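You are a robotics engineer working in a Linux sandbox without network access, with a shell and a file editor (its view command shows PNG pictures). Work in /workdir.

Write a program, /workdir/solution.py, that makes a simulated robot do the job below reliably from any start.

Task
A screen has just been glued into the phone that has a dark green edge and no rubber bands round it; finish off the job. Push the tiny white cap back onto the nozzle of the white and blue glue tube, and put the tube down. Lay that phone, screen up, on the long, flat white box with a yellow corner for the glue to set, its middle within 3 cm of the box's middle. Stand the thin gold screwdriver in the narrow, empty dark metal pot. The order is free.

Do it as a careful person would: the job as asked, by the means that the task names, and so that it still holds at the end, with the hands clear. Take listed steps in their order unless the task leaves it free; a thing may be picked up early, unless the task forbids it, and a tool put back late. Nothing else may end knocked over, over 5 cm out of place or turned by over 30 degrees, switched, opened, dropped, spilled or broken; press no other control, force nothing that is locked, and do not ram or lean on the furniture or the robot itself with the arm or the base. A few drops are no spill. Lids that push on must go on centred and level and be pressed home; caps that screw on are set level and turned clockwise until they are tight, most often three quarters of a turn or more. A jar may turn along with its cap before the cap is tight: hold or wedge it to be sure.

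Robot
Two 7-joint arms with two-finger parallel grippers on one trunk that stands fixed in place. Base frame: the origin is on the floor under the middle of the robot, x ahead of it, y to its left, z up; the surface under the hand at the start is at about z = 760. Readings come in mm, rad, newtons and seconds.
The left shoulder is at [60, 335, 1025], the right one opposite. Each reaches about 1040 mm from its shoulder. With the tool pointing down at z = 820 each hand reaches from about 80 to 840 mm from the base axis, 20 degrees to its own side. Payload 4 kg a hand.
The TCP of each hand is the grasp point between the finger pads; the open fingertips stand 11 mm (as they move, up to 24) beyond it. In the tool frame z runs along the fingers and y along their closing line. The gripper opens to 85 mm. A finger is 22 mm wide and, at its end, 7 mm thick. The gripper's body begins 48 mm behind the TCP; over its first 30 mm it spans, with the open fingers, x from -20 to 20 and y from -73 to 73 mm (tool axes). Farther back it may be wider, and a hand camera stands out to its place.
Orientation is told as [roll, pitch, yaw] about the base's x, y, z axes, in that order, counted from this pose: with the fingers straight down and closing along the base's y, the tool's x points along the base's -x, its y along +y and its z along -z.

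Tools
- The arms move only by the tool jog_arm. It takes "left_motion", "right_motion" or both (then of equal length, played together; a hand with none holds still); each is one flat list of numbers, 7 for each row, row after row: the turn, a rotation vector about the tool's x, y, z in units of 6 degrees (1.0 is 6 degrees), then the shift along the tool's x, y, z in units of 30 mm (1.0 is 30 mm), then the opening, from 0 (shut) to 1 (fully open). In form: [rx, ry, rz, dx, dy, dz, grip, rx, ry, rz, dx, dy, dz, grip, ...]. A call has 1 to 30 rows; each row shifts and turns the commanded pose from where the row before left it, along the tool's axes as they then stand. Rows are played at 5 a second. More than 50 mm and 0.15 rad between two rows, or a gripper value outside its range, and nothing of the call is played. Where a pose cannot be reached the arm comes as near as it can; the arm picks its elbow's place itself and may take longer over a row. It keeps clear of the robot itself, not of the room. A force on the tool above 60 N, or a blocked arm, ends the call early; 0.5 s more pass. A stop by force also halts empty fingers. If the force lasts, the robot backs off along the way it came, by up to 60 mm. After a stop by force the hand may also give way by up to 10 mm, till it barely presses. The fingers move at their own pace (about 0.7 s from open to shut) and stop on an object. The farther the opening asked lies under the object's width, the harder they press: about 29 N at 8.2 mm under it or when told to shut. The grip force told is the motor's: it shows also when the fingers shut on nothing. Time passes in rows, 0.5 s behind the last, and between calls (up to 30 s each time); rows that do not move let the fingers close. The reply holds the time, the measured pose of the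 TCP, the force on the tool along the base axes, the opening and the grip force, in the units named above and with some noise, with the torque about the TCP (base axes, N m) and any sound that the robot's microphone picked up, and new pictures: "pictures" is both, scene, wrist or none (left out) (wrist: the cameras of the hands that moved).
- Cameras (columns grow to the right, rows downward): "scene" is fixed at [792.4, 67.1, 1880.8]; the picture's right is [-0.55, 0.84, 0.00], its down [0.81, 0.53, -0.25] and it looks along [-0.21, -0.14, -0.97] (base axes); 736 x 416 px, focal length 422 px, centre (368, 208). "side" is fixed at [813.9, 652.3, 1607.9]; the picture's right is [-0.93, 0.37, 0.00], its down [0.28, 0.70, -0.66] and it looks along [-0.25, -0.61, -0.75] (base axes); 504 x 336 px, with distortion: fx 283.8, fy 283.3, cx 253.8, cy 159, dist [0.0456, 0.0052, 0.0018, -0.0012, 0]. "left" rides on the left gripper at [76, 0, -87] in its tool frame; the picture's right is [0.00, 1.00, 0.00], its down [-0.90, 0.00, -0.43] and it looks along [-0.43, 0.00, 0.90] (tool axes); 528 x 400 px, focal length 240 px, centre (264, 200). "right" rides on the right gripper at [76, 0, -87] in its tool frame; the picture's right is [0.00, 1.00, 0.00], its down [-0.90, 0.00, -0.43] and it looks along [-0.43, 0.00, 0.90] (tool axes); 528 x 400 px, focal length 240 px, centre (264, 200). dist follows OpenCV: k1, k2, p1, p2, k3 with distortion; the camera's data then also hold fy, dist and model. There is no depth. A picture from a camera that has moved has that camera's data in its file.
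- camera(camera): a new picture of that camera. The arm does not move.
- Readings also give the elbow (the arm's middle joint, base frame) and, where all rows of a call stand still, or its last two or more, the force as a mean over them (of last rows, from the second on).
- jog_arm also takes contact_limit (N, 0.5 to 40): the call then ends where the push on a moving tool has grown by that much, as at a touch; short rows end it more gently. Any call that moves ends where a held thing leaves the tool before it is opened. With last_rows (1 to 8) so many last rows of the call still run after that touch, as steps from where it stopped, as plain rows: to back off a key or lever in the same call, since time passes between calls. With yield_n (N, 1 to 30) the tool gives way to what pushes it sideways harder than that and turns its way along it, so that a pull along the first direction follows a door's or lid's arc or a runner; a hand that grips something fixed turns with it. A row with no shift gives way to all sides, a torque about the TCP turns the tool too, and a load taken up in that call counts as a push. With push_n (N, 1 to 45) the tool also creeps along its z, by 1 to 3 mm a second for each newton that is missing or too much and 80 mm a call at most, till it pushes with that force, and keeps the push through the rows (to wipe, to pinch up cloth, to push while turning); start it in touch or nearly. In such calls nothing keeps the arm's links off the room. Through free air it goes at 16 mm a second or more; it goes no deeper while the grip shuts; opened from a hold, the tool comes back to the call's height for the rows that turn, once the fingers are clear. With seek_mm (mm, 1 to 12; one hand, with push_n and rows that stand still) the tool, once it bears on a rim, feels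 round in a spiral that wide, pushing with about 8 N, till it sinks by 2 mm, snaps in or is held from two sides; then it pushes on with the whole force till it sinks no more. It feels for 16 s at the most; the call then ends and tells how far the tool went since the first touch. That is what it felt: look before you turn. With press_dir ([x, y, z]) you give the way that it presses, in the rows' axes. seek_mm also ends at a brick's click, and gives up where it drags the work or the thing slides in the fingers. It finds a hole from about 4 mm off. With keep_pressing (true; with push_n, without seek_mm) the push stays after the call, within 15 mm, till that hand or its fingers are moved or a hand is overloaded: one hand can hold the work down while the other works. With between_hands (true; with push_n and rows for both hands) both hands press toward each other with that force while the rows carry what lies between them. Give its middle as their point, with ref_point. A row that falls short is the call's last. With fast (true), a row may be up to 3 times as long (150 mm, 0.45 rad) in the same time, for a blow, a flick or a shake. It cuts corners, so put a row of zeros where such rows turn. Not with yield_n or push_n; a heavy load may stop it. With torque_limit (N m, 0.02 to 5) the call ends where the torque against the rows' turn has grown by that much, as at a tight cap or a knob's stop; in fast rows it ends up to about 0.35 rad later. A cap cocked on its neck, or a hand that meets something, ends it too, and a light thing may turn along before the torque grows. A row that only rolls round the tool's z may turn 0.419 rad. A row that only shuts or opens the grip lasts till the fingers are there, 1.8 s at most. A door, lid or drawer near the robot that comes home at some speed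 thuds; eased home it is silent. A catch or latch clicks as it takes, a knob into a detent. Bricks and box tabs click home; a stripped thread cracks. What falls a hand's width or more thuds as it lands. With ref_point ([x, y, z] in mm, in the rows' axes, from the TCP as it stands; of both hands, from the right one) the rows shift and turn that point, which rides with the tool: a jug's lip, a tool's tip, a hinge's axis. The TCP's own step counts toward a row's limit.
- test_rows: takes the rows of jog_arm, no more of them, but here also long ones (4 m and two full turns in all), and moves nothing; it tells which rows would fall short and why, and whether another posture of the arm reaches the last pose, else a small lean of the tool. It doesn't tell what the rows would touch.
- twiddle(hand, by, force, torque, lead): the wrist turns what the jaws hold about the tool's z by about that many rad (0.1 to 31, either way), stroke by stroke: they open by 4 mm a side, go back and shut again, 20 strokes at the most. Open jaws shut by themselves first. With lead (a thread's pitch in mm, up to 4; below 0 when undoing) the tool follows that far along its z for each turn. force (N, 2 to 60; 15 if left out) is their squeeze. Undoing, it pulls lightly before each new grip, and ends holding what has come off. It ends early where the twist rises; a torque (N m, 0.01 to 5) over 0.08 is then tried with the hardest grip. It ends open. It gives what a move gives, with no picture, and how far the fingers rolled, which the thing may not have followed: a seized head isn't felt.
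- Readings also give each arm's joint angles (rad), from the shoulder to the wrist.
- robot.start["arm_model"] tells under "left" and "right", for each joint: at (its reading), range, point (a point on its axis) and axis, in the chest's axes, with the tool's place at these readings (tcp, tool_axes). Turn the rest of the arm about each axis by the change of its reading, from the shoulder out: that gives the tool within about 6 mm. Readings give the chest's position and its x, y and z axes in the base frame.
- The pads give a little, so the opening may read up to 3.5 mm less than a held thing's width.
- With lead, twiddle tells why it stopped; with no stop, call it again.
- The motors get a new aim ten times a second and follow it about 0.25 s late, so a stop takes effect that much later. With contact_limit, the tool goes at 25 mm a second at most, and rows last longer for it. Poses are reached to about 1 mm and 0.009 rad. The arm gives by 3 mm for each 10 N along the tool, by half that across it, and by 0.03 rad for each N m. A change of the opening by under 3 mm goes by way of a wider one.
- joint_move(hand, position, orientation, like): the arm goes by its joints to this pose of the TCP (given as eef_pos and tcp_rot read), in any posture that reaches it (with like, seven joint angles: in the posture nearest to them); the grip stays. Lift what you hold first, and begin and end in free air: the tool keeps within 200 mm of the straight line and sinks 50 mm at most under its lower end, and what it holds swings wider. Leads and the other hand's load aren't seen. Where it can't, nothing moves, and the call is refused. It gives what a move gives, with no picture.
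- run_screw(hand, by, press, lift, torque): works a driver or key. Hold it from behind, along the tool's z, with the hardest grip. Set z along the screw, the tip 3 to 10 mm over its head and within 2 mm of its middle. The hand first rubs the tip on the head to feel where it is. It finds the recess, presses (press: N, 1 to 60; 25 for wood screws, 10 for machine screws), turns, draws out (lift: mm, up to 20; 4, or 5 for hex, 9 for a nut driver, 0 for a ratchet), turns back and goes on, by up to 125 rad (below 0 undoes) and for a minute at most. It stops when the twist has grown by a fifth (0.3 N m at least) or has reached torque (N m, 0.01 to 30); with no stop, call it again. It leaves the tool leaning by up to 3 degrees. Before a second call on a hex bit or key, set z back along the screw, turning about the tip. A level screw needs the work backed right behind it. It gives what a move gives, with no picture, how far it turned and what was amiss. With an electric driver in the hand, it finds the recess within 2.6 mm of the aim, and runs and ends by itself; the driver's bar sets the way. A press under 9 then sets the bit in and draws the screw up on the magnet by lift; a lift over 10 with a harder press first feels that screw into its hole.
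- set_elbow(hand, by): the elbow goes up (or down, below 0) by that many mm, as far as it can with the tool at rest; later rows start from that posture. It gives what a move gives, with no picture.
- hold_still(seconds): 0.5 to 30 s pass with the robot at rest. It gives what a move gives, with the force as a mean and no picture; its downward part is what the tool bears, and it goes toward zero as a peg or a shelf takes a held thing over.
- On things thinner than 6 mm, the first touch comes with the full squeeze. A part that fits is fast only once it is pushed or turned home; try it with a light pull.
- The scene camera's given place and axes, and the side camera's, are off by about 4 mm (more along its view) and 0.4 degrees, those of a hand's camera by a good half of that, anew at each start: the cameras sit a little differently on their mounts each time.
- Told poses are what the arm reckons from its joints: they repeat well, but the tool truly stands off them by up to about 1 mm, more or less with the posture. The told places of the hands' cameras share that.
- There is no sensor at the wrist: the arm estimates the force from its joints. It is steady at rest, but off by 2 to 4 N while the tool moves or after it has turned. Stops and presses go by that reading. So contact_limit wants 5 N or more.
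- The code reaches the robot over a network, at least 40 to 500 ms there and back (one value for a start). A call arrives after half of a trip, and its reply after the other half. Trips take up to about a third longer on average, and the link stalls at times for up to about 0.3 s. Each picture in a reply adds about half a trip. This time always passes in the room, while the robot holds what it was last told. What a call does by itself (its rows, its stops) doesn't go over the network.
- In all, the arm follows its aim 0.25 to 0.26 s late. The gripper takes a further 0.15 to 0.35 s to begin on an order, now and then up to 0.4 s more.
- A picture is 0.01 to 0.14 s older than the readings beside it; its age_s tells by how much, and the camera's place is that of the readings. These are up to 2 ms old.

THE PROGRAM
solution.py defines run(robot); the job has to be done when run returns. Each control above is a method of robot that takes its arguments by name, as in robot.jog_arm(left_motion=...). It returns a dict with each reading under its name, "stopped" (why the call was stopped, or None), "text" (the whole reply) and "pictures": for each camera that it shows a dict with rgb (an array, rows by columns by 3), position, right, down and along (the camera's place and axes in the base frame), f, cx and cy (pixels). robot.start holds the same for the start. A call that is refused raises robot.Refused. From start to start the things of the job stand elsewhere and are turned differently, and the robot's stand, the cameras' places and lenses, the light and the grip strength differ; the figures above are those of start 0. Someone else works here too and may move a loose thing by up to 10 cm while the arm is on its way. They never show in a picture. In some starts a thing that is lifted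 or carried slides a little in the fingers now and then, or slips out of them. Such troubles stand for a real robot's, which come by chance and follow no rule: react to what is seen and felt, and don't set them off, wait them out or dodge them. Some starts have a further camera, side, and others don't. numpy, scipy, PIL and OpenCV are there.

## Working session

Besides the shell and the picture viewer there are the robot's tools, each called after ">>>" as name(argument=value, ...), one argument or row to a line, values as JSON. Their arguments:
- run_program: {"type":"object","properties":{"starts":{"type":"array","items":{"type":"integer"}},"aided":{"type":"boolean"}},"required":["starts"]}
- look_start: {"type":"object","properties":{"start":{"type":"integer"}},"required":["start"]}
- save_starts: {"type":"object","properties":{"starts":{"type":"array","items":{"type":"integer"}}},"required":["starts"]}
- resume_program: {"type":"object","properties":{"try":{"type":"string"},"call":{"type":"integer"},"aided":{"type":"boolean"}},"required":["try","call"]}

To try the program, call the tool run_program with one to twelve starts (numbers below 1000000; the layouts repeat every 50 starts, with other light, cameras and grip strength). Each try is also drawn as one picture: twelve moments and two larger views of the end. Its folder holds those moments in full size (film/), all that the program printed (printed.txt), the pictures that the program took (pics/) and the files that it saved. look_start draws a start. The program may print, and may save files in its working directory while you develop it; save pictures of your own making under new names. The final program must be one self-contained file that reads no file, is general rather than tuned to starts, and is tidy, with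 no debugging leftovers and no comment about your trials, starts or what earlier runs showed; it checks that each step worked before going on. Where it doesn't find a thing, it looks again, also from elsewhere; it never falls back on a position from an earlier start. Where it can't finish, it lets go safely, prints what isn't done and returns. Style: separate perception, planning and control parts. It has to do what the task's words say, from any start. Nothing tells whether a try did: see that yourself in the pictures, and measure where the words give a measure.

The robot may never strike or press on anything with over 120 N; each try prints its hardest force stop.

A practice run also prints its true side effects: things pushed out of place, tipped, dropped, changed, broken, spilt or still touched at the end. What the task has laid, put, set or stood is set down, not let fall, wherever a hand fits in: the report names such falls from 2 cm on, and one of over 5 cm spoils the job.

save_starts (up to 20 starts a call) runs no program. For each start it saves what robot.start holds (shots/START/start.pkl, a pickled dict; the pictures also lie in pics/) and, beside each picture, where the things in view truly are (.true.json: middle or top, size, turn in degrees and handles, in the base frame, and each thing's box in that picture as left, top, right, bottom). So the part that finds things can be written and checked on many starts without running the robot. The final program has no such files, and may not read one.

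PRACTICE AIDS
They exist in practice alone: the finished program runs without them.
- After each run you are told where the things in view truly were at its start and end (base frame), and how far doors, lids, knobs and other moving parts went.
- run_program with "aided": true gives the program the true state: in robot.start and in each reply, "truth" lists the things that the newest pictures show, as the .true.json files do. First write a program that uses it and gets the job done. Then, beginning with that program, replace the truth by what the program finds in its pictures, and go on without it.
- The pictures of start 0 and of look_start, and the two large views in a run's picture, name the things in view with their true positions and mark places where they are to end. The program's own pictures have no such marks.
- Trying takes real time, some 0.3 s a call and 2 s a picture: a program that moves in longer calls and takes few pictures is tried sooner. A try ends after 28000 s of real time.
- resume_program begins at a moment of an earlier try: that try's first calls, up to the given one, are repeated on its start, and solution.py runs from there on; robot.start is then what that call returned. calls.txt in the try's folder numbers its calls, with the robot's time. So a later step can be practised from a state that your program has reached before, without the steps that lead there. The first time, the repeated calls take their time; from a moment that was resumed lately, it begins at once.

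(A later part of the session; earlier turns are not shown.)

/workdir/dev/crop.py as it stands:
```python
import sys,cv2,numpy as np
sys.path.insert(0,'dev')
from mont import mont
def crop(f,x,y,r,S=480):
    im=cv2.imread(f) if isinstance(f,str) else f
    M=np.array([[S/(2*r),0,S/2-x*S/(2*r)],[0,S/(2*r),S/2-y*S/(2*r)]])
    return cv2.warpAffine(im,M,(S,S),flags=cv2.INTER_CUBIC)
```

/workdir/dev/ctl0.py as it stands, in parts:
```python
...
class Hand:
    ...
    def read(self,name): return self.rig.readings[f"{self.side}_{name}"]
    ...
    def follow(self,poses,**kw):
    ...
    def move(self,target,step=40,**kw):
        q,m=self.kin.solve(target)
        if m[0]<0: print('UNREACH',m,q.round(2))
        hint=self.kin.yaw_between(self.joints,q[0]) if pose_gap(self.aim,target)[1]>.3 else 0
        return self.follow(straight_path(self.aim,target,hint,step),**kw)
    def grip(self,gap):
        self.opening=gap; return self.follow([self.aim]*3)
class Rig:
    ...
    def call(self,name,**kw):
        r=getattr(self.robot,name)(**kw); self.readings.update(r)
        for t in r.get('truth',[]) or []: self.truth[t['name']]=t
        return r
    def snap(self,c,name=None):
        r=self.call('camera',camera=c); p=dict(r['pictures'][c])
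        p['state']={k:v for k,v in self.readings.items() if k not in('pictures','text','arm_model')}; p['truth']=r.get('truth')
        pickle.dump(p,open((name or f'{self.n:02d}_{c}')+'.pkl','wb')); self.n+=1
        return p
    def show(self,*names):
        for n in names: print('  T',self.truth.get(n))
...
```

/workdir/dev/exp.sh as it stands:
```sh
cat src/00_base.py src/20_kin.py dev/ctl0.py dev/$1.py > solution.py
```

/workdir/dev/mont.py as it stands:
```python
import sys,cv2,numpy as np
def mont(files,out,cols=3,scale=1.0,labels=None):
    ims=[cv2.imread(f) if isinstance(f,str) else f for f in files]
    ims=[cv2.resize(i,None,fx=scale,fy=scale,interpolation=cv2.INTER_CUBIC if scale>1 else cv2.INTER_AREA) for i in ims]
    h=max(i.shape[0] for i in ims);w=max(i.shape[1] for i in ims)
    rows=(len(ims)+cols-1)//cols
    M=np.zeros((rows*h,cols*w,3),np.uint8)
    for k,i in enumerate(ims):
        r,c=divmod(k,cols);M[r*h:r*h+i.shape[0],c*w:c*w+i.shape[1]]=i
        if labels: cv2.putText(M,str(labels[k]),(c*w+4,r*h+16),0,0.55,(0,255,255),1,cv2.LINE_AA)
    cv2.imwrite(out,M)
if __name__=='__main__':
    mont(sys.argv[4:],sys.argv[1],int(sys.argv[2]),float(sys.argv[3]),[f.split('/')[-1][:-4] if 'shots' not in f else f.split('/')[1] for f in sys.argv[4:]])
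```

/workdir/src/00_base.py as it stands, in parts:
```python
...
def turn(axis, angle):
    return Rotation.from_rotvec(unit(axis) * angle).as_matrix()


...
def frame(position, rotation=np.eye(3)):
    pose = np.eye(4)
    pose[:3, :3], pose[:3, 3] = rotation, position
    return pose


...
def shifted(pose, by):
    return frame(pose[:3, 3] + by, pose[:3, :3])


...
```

```bash
cd /workdir; ls runs src dev; head -9 runs/005_start0/printed.txt | cut -c1-200; python3 dev/mont.py dev/m1.png 4 0.95 $(ls runs/005_start0/pics/*right.png runs/005_start0/pics/*left.png | grep -v 000_)
```

```text
dev:
crop.py
ctl0.py
e1.py
exp.sh
lib0.py
m1.png
m2.png
mont.py
summ.py
t1.py
tri.py

runs:
003_start0
004_start0
005_start0

src:
00_base.py
20_kin.py
right [ 630.  -150.   938.2] err [0.4 0.  1.1] 0.005 F [4.3, -2.3, -1.7] gap 39.9 0.1 q [ 0.3   0.77 -0.    1.04 -0.    1.33 -0.3 ] None []
right [ 630.  -150.   818.2] err [ 0.2 -0.1  1.4] 0.005 F [4.7, -1.3, -2.3] gap 39.9 0.1 q [ 0.3   0.89 -0.    1.21 -0.    1.04 -0.3 ] None []
right [ 630.  -150.   788.2] err [0.4 0.3 1.2] 0.005 F [5.5, -1.3, -2.5] gap 39.9 0.0 q [ 0.3   0.93 -0.    1.23 -0.    0.98 -0.3 ] None []
right [ 630.  -150.   788.2] err [0.2 0.2 1.3] 0.005 F [5.5, -1.0, -1.5] gap 10.3 29.1 q [ 0.3   0.93 -0.    1.23 -0.    0.98 -0.3 ] None []
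right [ 630.  -150.   888.2] err [ 0.3 -0.1  2.2] 0.005 F [5.0, -2.7, -3.3] gap 10.3 29.2 q [ 0.3   0.81 -0.    1.13 -0.    1.2  -0.3 ] None []
  T {'name': 'glue cap', 'centre': [630.0, -150.0, 870.0], 'size': [11.0, 11.0, 18.0], 'yaw': -90.0, 'tilt': 0, 'foot_top_z': [861.0, 879.0]}
right [ 600. -300.  950.] err [-0.2  0.3  1.3] 0.004 F [6.3, -2.0, -2.5] gap 10.3 29.4 q [ 0.05  0.62 -0.    1.29 -0.    1.23 -0.05] None []
left [633.9 -61.  937.7] err [ 0.2 -0.7 -0.3] 0.005 F [4.7, 3.2, -4.3] gap 60.4 0.1 q [ 0.79  0.88  0.32  0.9  -0.11  1.18 -0.58] None []
left [633.9 -61.  817.7] err [ 0.4 -0.8 -0.2] 0.005 F [6.3, 1.7, -4.7] gap 60.4 0.1 q [ 0.81  0.99  0.34  1.06 -0.16  0.9  -0.56] None []
```

View /workdir/dev/m1.png

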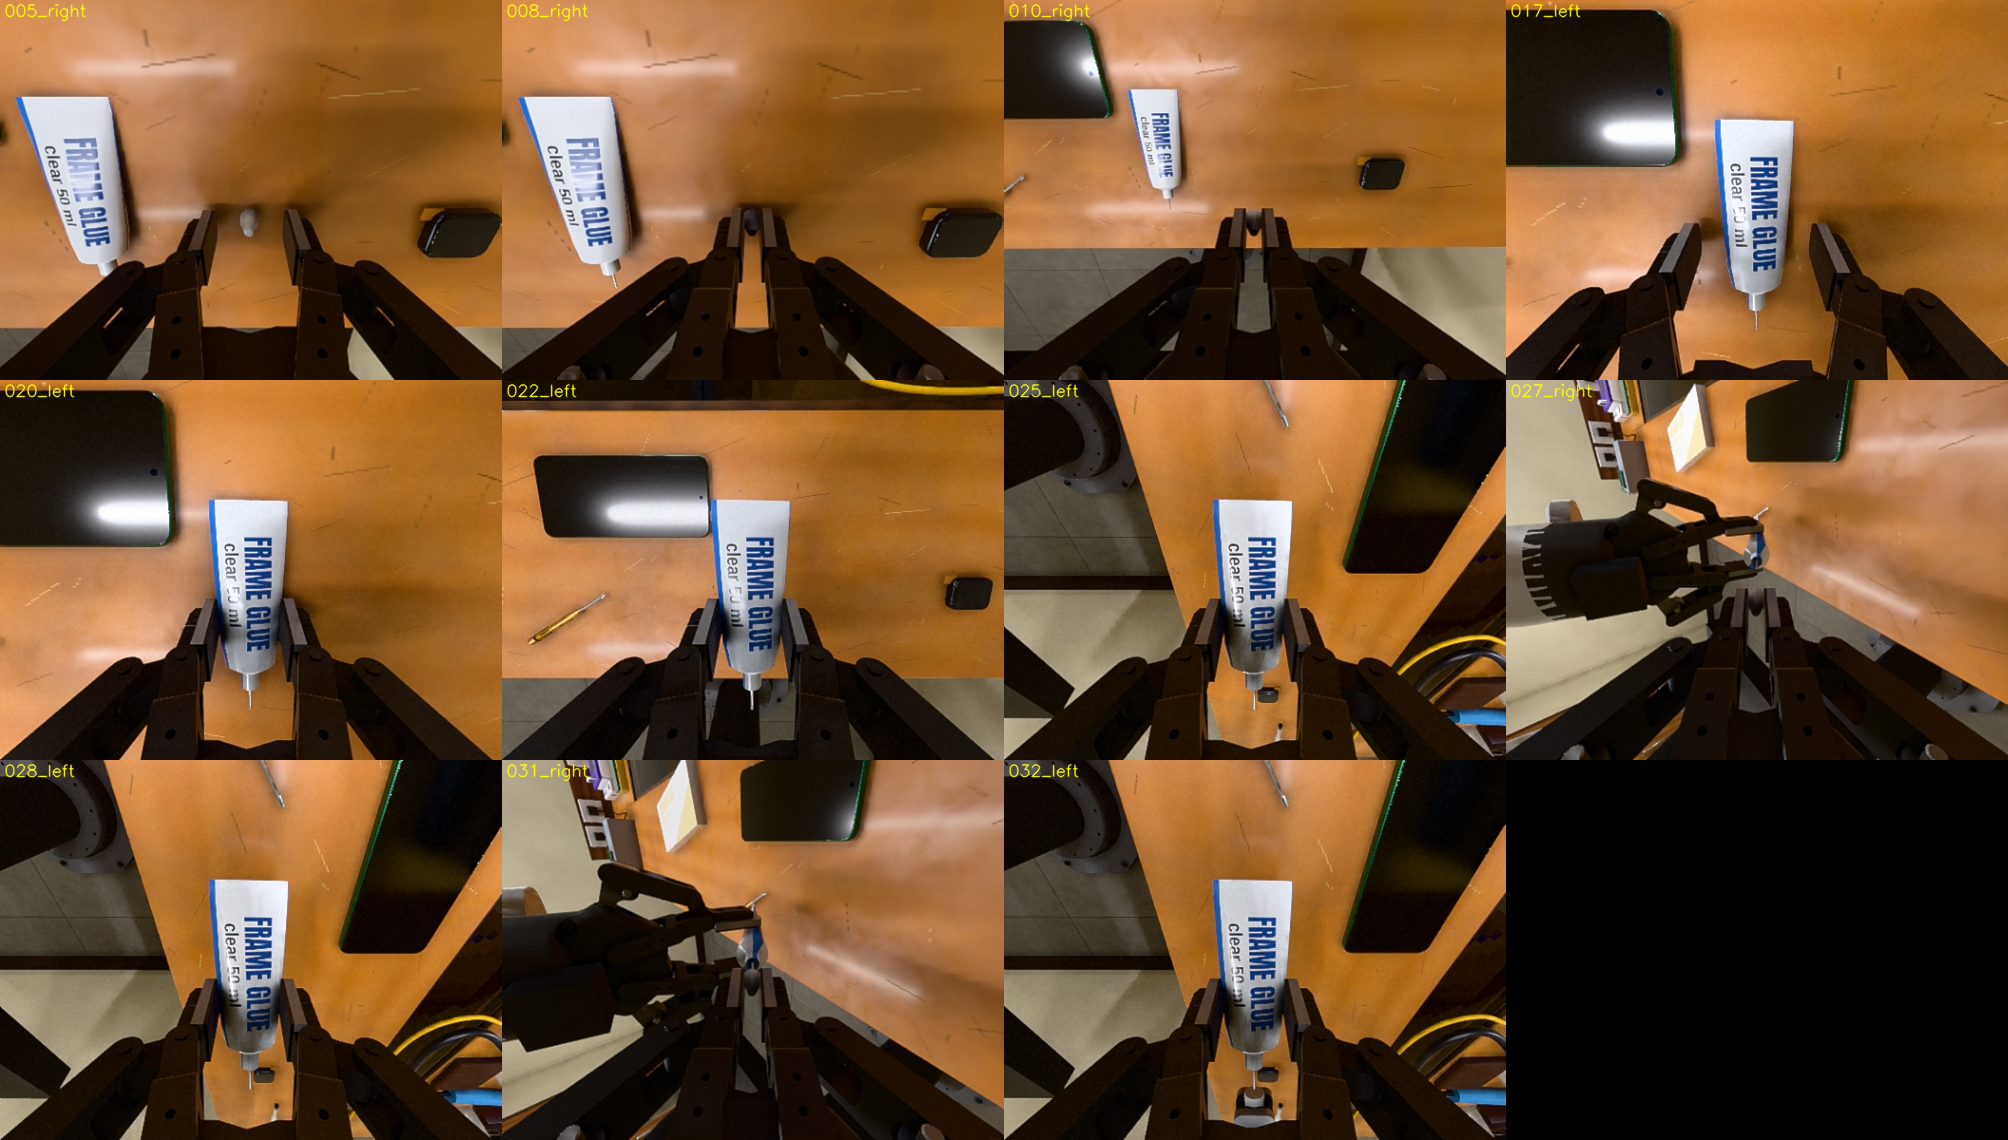

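```bash
cd /workdir; tail -5 runs/005_start0/calls.txt; cat > dev/e2.py <<'E'
def run(robot):
    g=Rig(robot); L,R=g.left,g.right; L.opening=R.opening=0
    g.call('hold_still',seconds=.5)
    f0=np.array(R.read('wrist_force')); l0=np.array(L.read('wrist_force')); p0=R.pose; lp0=L.pose
    z=p0[:3,2]
    import io,contextlib
    def step(d):
        with contextlib.redirect_stdout(io.StringIO()):
            r=R.follow([shifted(R.aim,z*d)]*3)
        f=p0[:3,:3].T@(np.array(R.read('wrist_force'))-f0); l=p0[:3,:3].T@(np.array(L.read('wrist_force'))-l0)
        print((p0[:3,:3].T@(R.pose-p0)[:3,3]).round(1),(p0[:3,:3].T@(L.pose-lp0)[:3,3]).round(1),f.round(1),l.round(1),R.gap,L.gap,[k for k in r['text'].split('\n') if not k.startswith(('left','right','chest','time_s'))])
        return f
    for i in range(24):
        f=step(2)
        if i in(4,7,10,13): g.snap('left'); g.snap('right'); g.show('glue tube','glue cap')
        if abs(f[2])>22: break
    g.snap('left'); g.snap('right'); g.show('glue tube','glue cap')
    for i in range(12):
        f=step(-2)
        if f[2]>3: break
    R.grip(30); R.move(shifted(R.aim,-z*30)); g.snap('left'); g.snap('right'); g.show('glue tube','glue cap')
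E
sh dev/exp.sh e2
```

```text
21 39.2 s camera
22 39.7 s camera
23 40.9 s jog_arm
24 41.2 s camera
25 41.7 s camera
```

>>> resume_program(
  try="005_start0",
  call=23,
  aided=true,
)

```text
start 0: the program ran to its end; ended at 103 s after 51 calls; force stops 0; side effects: glue tube was pushed out of place; glue tube is still touched; picture: runs/006_start0/film.png
truly, at the start (base frame, mm): glue tube middle [650.0, -61.0, 768.0], turned -90.0 degrees; green phone middle [713.0, 58.0, 764.0], turned -90.0 degrees; screen box middle [724.0, 353.0, 769.0], turned -76.0 degrees; pentalobe screwdriver middle [593.0, 131.0, 764.0], turned 122.0 degrees; steel pot middle [708.0, -428.0, 795.0], turned -37.0 degrees; glue cap middle [630.0, -150.0, 769.0], turned -90.0 degrees; watch display middle [620.0, -280.0, 764.0], turned -90.0 degrees
truly, at the end (base frame, mm): glue tube middle [599.0, 20.0, 833.0], turned -4.0 degrees; green phone middle [713.0, 58.0, 764.0], turned -90.0 degrees; screen box middle [724.0, 353.0, 769.0], turned -76.0 degrees; pentalobe screwdriver middle [593.0, 131.0, 764.0], turned 122.0 degrees; steel pot middle [708.0, -428.0, 795.0], turned -37.0 degrees; glue cap middle [599.0, -30.0, 868.0], turned -90.0 degrees; watch display middle [620.0, -280.0, 764.0], turned -90.0 degrees; phone pouch middle [937.0, -270.0, 767.0], turned -87.0 degrees; solder sucker plunger middle [918.0, -334.0, 772.0], slid to -0.0 (shut 0.0, open 24.0); used tissue middle [1026.0, -135.0, 766.0], its own corners [[1027.0, -92.0, 765.0], [987.0, -153.0, 760.0], [1034.0, -173.0, 773.0], [1062.0, -123.0, 777.0]], 93% lying open
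truly, parts that move: solder sucker plunger slides from 0 (shut) to 24 (open) mm: -0 at the start, -0 to -0 on the way, -0 at the end
.5] [ 1.9 -0.5 10.9] [ -2.5  -1.  -13.2] [ 1.6 -0.3 11.8] 10.3 35.0 []
[ 2.3  0.2 28.8] [ 2.4 -0.6 12.5] [ -3.   -0.6 -15.3] [ 5.3 -0.4 13.1] 10.3 35.0 []
[ 2.5  0.1 30.4] [ 2.4 -0.8 13.5] [ -2.5  -0.2 -16.1] [ 5.4 -1.6 13.6] 10.3 35.0 []
[ 2.7  0.3 31.8] [ 2.6 -0.6 14.9] [ -3.1  -0.8 -16.6] [ 3.1 -1.4 14. ] 10.3 35.0 []
[ 2.7  0.2 32.7] [ 2.6 -0.8 16.1] [ -2.   -1.6 -18.8] [ 2.5 -2.4 15.7] 10.3 35.0 []
[ 3.   0.4 33.9] [ 2.9 -0.7 17. ] [ -2.2  -1.4 -19.2] [ 4.1 -1.6 18.1] 10.3 35.0 []
[ 3.1  0.5 35.1] [ 2.9 -0.7 18.2] [ -3.3  -1.5 -21. ] [ 4.8 -1.2 18.5] 10.3 35.0 []
[ 4.   0.5 36.8] [ 3.5 -0.8 19.6] [ -4.7  -0.5 -22. ] [ 6.2 -2.1 21.1] 10.3 35.0 []
  T {'name': 'glue tube', 'centre': [603.0, 37.0, 823.0], 'size': [42.0, 24.0, 102.0], 'yaw': -3.0, 'tilt': 57, 'foot_top_z': [783.0, 863.0]}
  T {'name': 'glue cap', 'centre': [604.0, -13.0, 856.0], 'size': [11.0, 11.0, 18.0], 'yaw': -89.0, 'tilt': 56, 'foot_top_z': [846.0, 866.0]}
[ 3.6  0.5 35.5] [ 3.2 -0.9 18.4] [ -4.5  -0.4 -19.7] [ 3.2 -0.6 18.6] 10.3 35.0 []
[ 2.8  0.3 34.2] [ 2.9 -0.7 17.1] [ -3.1   0.4 -18.4] [ 2.2 -1.7 18. ] 10.3 35.0 []
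[ 2.8  0.8 33. ] [ 2.7 -0.6 15.8] [ -3.1  -0.2 -17.3] [ 2.2 -1.4 18.5] 10.3 35.0 []
[ 2.4  0.6 31.3] [ 2.3 -0.5 14.3] [ -2.7   0.1 -15.7] [ 1.4 -1.1 16.2] 10.3 35.0 []
[ 2.4  0.5 30.6] [ 2.4 -0.6 13.7] [ -2.5   1.1 -14.1] [ 2.2 -1.2 16.3] 10.3 35.0 []
[ 2.3  0.1 29.2] [ 2.1 -0.5 12.2] [ -2.6   1.1 -13.4] [ 2.5 -1.2 14.7] 10.3 35.0 []
[ 2.   0.6 28. ] [ 2.1 -0.4 11.1] [ -2.6   0.3 -12.8] [ 3.4 -0.9 13.7] 10.3 35.0 []
[ 1.7  0.4 26.6] [ 1.7 -0.6  9.6] [ -2.8   0.2 -10.5] [ 2.9 -2.2 11.8] 10.3 35.0 []
[ 1.7  0.3 25.5] [ 1.5 -0.4  8.5] [-1.6  0.  -9.3] [ 2.8 -2.6 10.7] 10.3 35.0 []
[ 1.4  0.6 24.3] [ 1.4 -0.5  7.3] [-1.7  0.7 -7.7] [ 2.9 -2.3  8.2] 10.3 35.0 []
[ 1.1  0.1 22.8] [ 1.4 -0.7  6.1] [-2.3  0.3 -7.1] [3.5 0.4 7.8] 10.3 35.0 []
[ 0.8  0.5 21.6] [ 1.  -0.3  5.2] [-1.7 -0.8 -5.5] [ 2.1 -0.5  8.2] 10.3 35.0 []
right [601.2 -43.2 877.2] err [-0.8  4.1 -1.9] 0.008 F [2.7, -5.2, -4.7] gap 30.0 0.0 q [-0.22  0.98 -0.52  1.49 -0.77  0.82  0.49] None []
right [600.3 -63.6 892.6] err [-0.4  0.   0.6] 0.002 F [3.1, -4.5, -5.1] gap 30.0 0.0 q [-0.26  0.94 -0.51  1.49 -0.75  0.87  0.48] None []
  T {'name': 'glue tube', 'centre': [599.0, 20.0, 833.0], 'size': [42.0, 24.0, 102.0], 'yaw': -4.0, 'tilt': 55, 'foot_top_z': [793.0, 874.0]}
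  T {'name': 'glue cap', 'centre': [599.0, -30.0, 868.0], 'size': [11.0, 11.0, 18.0], 'yaw': -90.0, 'tilt': 55, 'foot_top_z': [858.0, 877.0]}
```

```bash
cd /workdir; cut -c1-130 runs/006_start0/printed.txt | head -28; python3 -c "
import sys,glob; sys.path.insert(0,'dev')
from crop import *
d='runs/006_start0/pics/'
g=lambda f:(255*(cv2.imread(f)/255)**.65).astype(np.uint8)
L=sorted(glob.glob(d+'*left.png'))[1:];R=sorted(glob.glob(d+'*right.png'))[1:]
print(L)
L=['runs/005_start0/pics/032_left.png']+L;R=['runs/005_start0/pics/031_right.png']+R
k=[0,1,2,3,-1]
mont([crop(g(L[i]),264,340,55,380) for i in k]+[crop(g(R[i]),264,215,45,380) for i in k],'dev/m1.png',5)
"
```

```text
[ 0.6 -0.   2.4] [0. 0. 0.] [0.3 0.7 0.4] [-0.1 -0.9  0.4] 10.3 35.0 []
[ 0.3 -0.4  5. ] [0. 0. 0.] [ 0.5 -0.2 -0.3] [-0.2 -0.4 -0.1] 10.3 35.0 []
[ 0.4 -0.   6.3] [0. 0. 0.] [ 0.7  0.6 -0.5] [-0.5 -0.9  0.4] 10.3 35.0 []
[ 0.8 -0.1  7.9] [0. 0. 0.] [ 1.   0.1 -0.3] [-0.1 -2.5  0.7] 10.3 35.0 []
[ 0.2  0.1 10.5] [0. 0. 0.] [ 1.  -0.2 -0.3] [ 0.  -1.8  0.5] 10.3 35.0 []
  T {'name': 'glue tube', 'centre': [599.0, 19.0, 834.0], 'size': [42.0, 24.0, 102.0], 'yaw': -4.0, 'tilt': 55, 'foot_top_z': [793
  T {'name': 'glue cap', 'centre': [600.0, -35.0, 871.0], 'size': [11.0, 11.0, 18.0], 'yaw': -90.0, 'tilt': 55, 'foot_top_z': [862
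[ 0.4  0.1 12.2] [0. 0. 0.] [0.7 0.2 0.6] [-0.7 -1.7  1.1] 10.3 35.0 []
[ 0.2 -0.1 14.5] [ 0.1 -0.1  0. ] [ 0.1 -0.7  0.3] [ 0.5 -3.   0.3] 10.3 35.0 []
[ 0.2  0.3 15.7] [0.2 0.  0.6] [-1.1 -0.2 -1.5] [ 1.2 -2.7  3.3] 10.3 35.0 []
  T {'name': 'glue tube', 'centre': [600.0, 20.0, 833.0], 'size': [42.0, 24.0, 102.0], 'yaw': -4.0, 'tilt': 55, 'foot_top_z': [793
  T {'name': 'glue cap', 'centre': [600.0, -30.0, 868.0], 'size': [11.0, 11.0, 18.0], 'yaw': -90.0, 'tilt': 55, 'foot_top_z': [859
[ 0.4 -0.  16.7] [ 0.3 -0.5  1.9] [-0.8  1.  -3.5] [ 1.9 -1.9  2.2] 10.3 35.0 []
[ 0.9  0.2 18.1] [ 0.6 -0.   3. ] [-1.5  0.7 -4.9] [ 2.4 -2.5  4.4] 10.3 35.0 []
[ 0.8  0.5 19.4] [ 0.7 -0.   4. ] [-1.2  0.8 -6.3] [ 2.9 -1.6  4.1] 10.3 35.0 []
  T {'name': 'glue tube', 'centre': [600.0, 23.0, 831.0], 'size': [42.0, 24.0, 102.0], 'yaw': -4.0, 'tilt': 56, 'foot_top_z': [791
  T {'name': 'glue cap', 'centre': [601.0, -27.0, 866.0], 'size': [11.0, 11.0, 18.0], 'yaw': -90.0, 'tilt': 55, 'foot_top_z': [856
[ 1.3  0.2 20.6] [ 1.  -0.3  5.2] [-2.1 -0.  -7.8] [ 3.7 -1.4  6.2] 10.3 35.0 []
[ 1.5  0.2 22.1] [ 1.  -0.4  6.8] [-1.3 -0.1 -9.2] [ 3.2 -2.5  7.6] 10.3 35.0 []
[ 1.4  0.1 23.8] [ 1.5 -0.7  7.2] [-1.8 -0.8 -9.8] [ 2.1 -2.6  7.1] 10.3 35.0 ['heard: snap']
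  T {'name': 'glue tube', 'centre': [601.0, 26.0, 830.0], 'size': [42.0, 24.0, 102.0], 'yaw': -3.0, 'tilt': 56, 'foot_top_z': [789
  T {'name': 'glue cap', 'centre': [601.0, -24.0, 864.0], 'size': [11.0, 11.0, 18.0], 'yaw': -90.0, 'tilt': 55, 'foot_top_z': [854
[ 1.6  0.3 25.3] [ 1.8 -0.3  8.8] [ -3.   -0.9 -10.5] [ 2.9 -0.6  8.7] 10.3 35.0 []
[ 1.4  0.3 26.6] [ 1.7 -0.4  9.8] [ -2.4  -0.  -12.4] [ 2.5 -0.9 10.2] 10.3 35.0 []
[ 1.8  0.2 27.5] [ 1.9 -0.5 10.9] [ -2.5  -1.  -13.2] [ 1.6 -0.3 11.8] 10.3 35.0 []
[ 2.3  0.2 28.8] [ 2.4 -0.6 12.5] [ -3.   -0.6 -15.3] [ 5.3 -0.4 13.1] 10.3 35.0 []
[ 2.5  0.1 30.4] [ 2.4 -0.8 13.5] [ -2.5  -0.2 -16.1] [ 5.4 -1.6 13.6] 10.3 35.0 []
[ 2.7  0.3 31.8] [ 2.6 -0.6 14.9] [ -3.1  -0.8 -16.6] [ 3.1 -1.4 14. ] 10.3 35.0 []
['runs/006_start0/pics/045_left.png', 'runs/006_start0/pics/051_left.png', 'runs/006_start0/pics/057_left.png', 'runs/006_start0/pics/072_left.png', 'runs/006_start0/pics/092_left.png']
```

View /workdir/dev/m1.png

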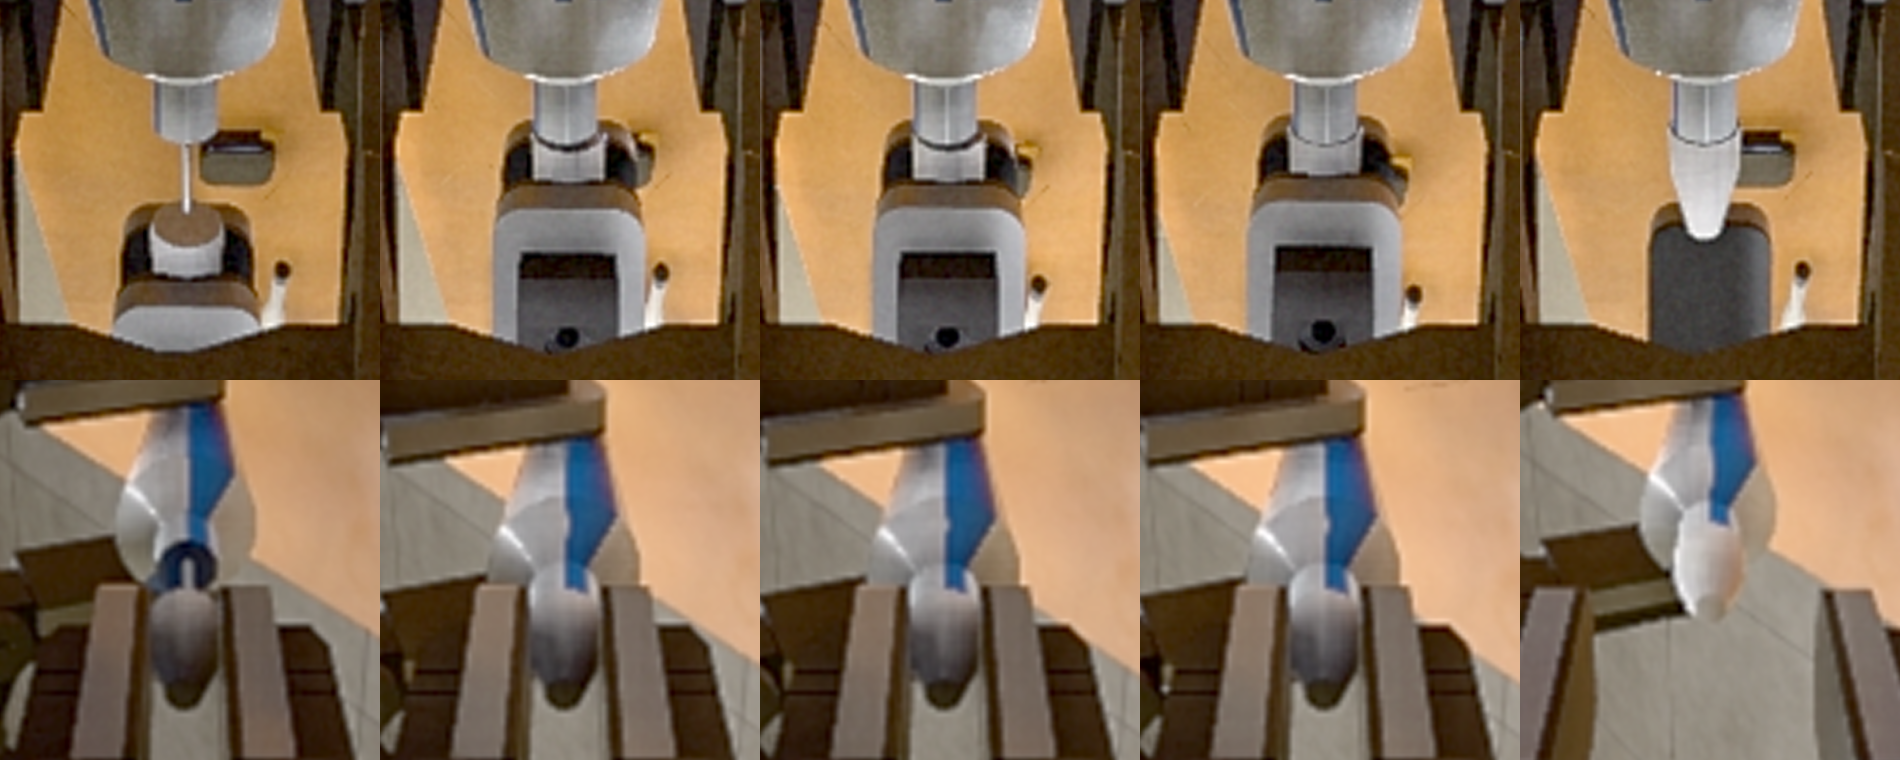

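```bash
cd /workdir
cat > dev/e3.py <<'E'
import io,contextlib
def run(robot):
    g=Rig(robot); L,R=g.left,g.right; L.opening=R.opening=0
    g.call('hold_still',seconds=.5)
    p0=R.pose; z=p0[:3,2]
    print([k for k in g.readings])
    for off,ang in OFFS:
      with contextlib.redirect_stdout(io.StringIO()) as buf:
        pivot=frame([0,0,44])
        p=p0@frame([*off,0])@pivot@frame([0,0,0],turn(X,np.radians(ang)))@np.linalg.inv(pivot)
        R.move(p); g.call('hold_still',seconds=.5); f0=np.array(R.read('wrist_force'))
        r=R.follow([shifted(p,p[:3,2]*d) for d in np.arange(2,46,2)],contact_limit=15)
        r2=g.call('hold_still',seconds=1)
        f=p0[:3,:3].T@(np.array(R.read('wrist_force'))-f0)
        g.snap('left')
      t=g.truth
      print(off,ang,(p0[:3,:3].T@(R.pose-p0)[:3,3]).round(1),f.round(1),r.get('heard'),r2.get('heard'),R.gap,(p0[:3,:3].T@(np.array(t['glue cap']['centre'])-t['glue tube']['centre'])).round(1),t['glue cap']['tilt'],t['glue tube']['tilt'])
      if r.get('heard') or r2.get('heard'): break
      with contextlib.redirect_stdout(io.StringIO()) as buf:
        R.move(p,step=10)
OFFS=[((0,6),0),((6,0),0),((0,5),0),((5,0),0),((0,4),0),((4,0),0),((0,3),0),((3,0),0),((0,2),0),((2,0),0),((0,1),0),((0,0),0)]
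E
sh dev/exp.sh e3
```

```text
(no output)
```

>>> resume_program(
  try="005_start0",
  call=23,
  aided=true,
)

```text
start 0: the program ran to its end; ended at 124 s after 42 calls; force stops 0; side effects: glue tube was pushed out of place; glue tube is still touched; glue tube/cap is still touched; picture: runs/007_start0/film.png
truly, at the start (base frame, mm): glue tube middle [650.0, -61.0, 768.0], turned -90.0 degrees; green phone middle [713.0, 58.0, 764.0], turned -90.0 degrees; screen box middle [724.0, 353.0, 769.0], turned -76.0 degrees; pentalobe screwdriver middle [593.0, 131.0, 764.0], turned 122.0 degrees; steel pot middle [708.0, -428.0, 795.0], turned -37.0 degrees; glue cap middle [630.0, -150.0, 769.0], turned -90.0 degrees; watch display middle [620.0, -280.0, 764.0], turned -90.0 degrees
truly, at the end (base frame, mm): glue tube middle [601.0, 38.0, 822.0], turned -3.0 degrees; green phone middle [713.0, 58.0, 764.0], turned -90.0 degrees; screen box middle [724.0, 353.0, 769.0], turned -76.0 degrees; pentalobe screwdriver middle [593.0, 131.0, 764.0], turned 122.0 degrees; steel pot middle [708.0, -428.0, 795.0], turned -37.0 degrees; glue cap middle [602.0, -13.0, 852.0], turned -89.0 degrees; watch display middle [620.0, -280.0, 764.0], turned -90.0 degrees; phone pouch middle [937.0, -270.0, 767.0], turned -87.0 degrees; used tissue middle [1026.0, -135.0, 766.0], its own corners [[1027.0, -92.0, 765.0], [987.0, -153.0, 760.0], [1034.0, -173.0, 773.0], [1062.0, -123.0, 777.0]], 93% lying open; solder sucker plunger middle [918.0, -334.0, 772.0], slid to -0.0 (shut 0.0, open 24.0)
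truly, parts that move: solder sucker plunger slides from 0 (shut) to 24 (open) mm: -0 at the start, -0 to -0 on the way, -0 at the end
['stopped', 'text', 'time_s', 'left_eef_pos', 'left_tcp_rot', 'left_wrist_force', 'left_ft_torque', 'left_finger_gap', 'left_grip_force', 'left_joint angles', 'left_elbow', 'right_eef_pos', 'right_tcp_rot', 'right_wrist_force', 'right_ft_torque', 'right_finger_gap', 'right_grip_force', 'right_joint angles', 'right_elbow', "right joints allow a turn about the tool's z of", 'chest position', 'chest axes', 'truth', 'pictures', 'arm_model', 'left_mean force', 'right_mean force']
(0, 6) 0 [-0.   6.5 30. ] [-1.4 -6.   0.5] None None 10.3 [ -0.8   6.8 -60. ] 56 57
(6, 0) 0 [ 6.9  1.  38.9] [ -1.8  -2.8 -11.5] None None 10.3 [  6.2   2.6 -59.3] 56 58
(0, 5) 0 [ 2.5  6.  39.5] [  0.6   0.6 -10.1] None None 10.3 [  2.2   7.  -58.6] 55 58
(5, 0) 0 [ 6.8  0.9 38.8] [-0.2 -1.3 -9.1] None None 10.3 [  6.2   1.2 -59. ] 56 58
(0, 4) 0 [ 2.4  4.7 39.2] [ 0.3  1.  -8.6] None None 10.3 [  2.2   6.2 -59.2] 56 58
(4, 0) 0 [ 6.2  0.9 38.8] [ -0.1  -1.4 -10.7] None None 10.3 [  5.2   1.2 -59. ] 56 58
(0, 3) 0 [ 1.9  3.3 38.8] [-1.7  0.6 -9.5] snap None 10.3 [  1.2   4.8 -59. ] 56 60
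```

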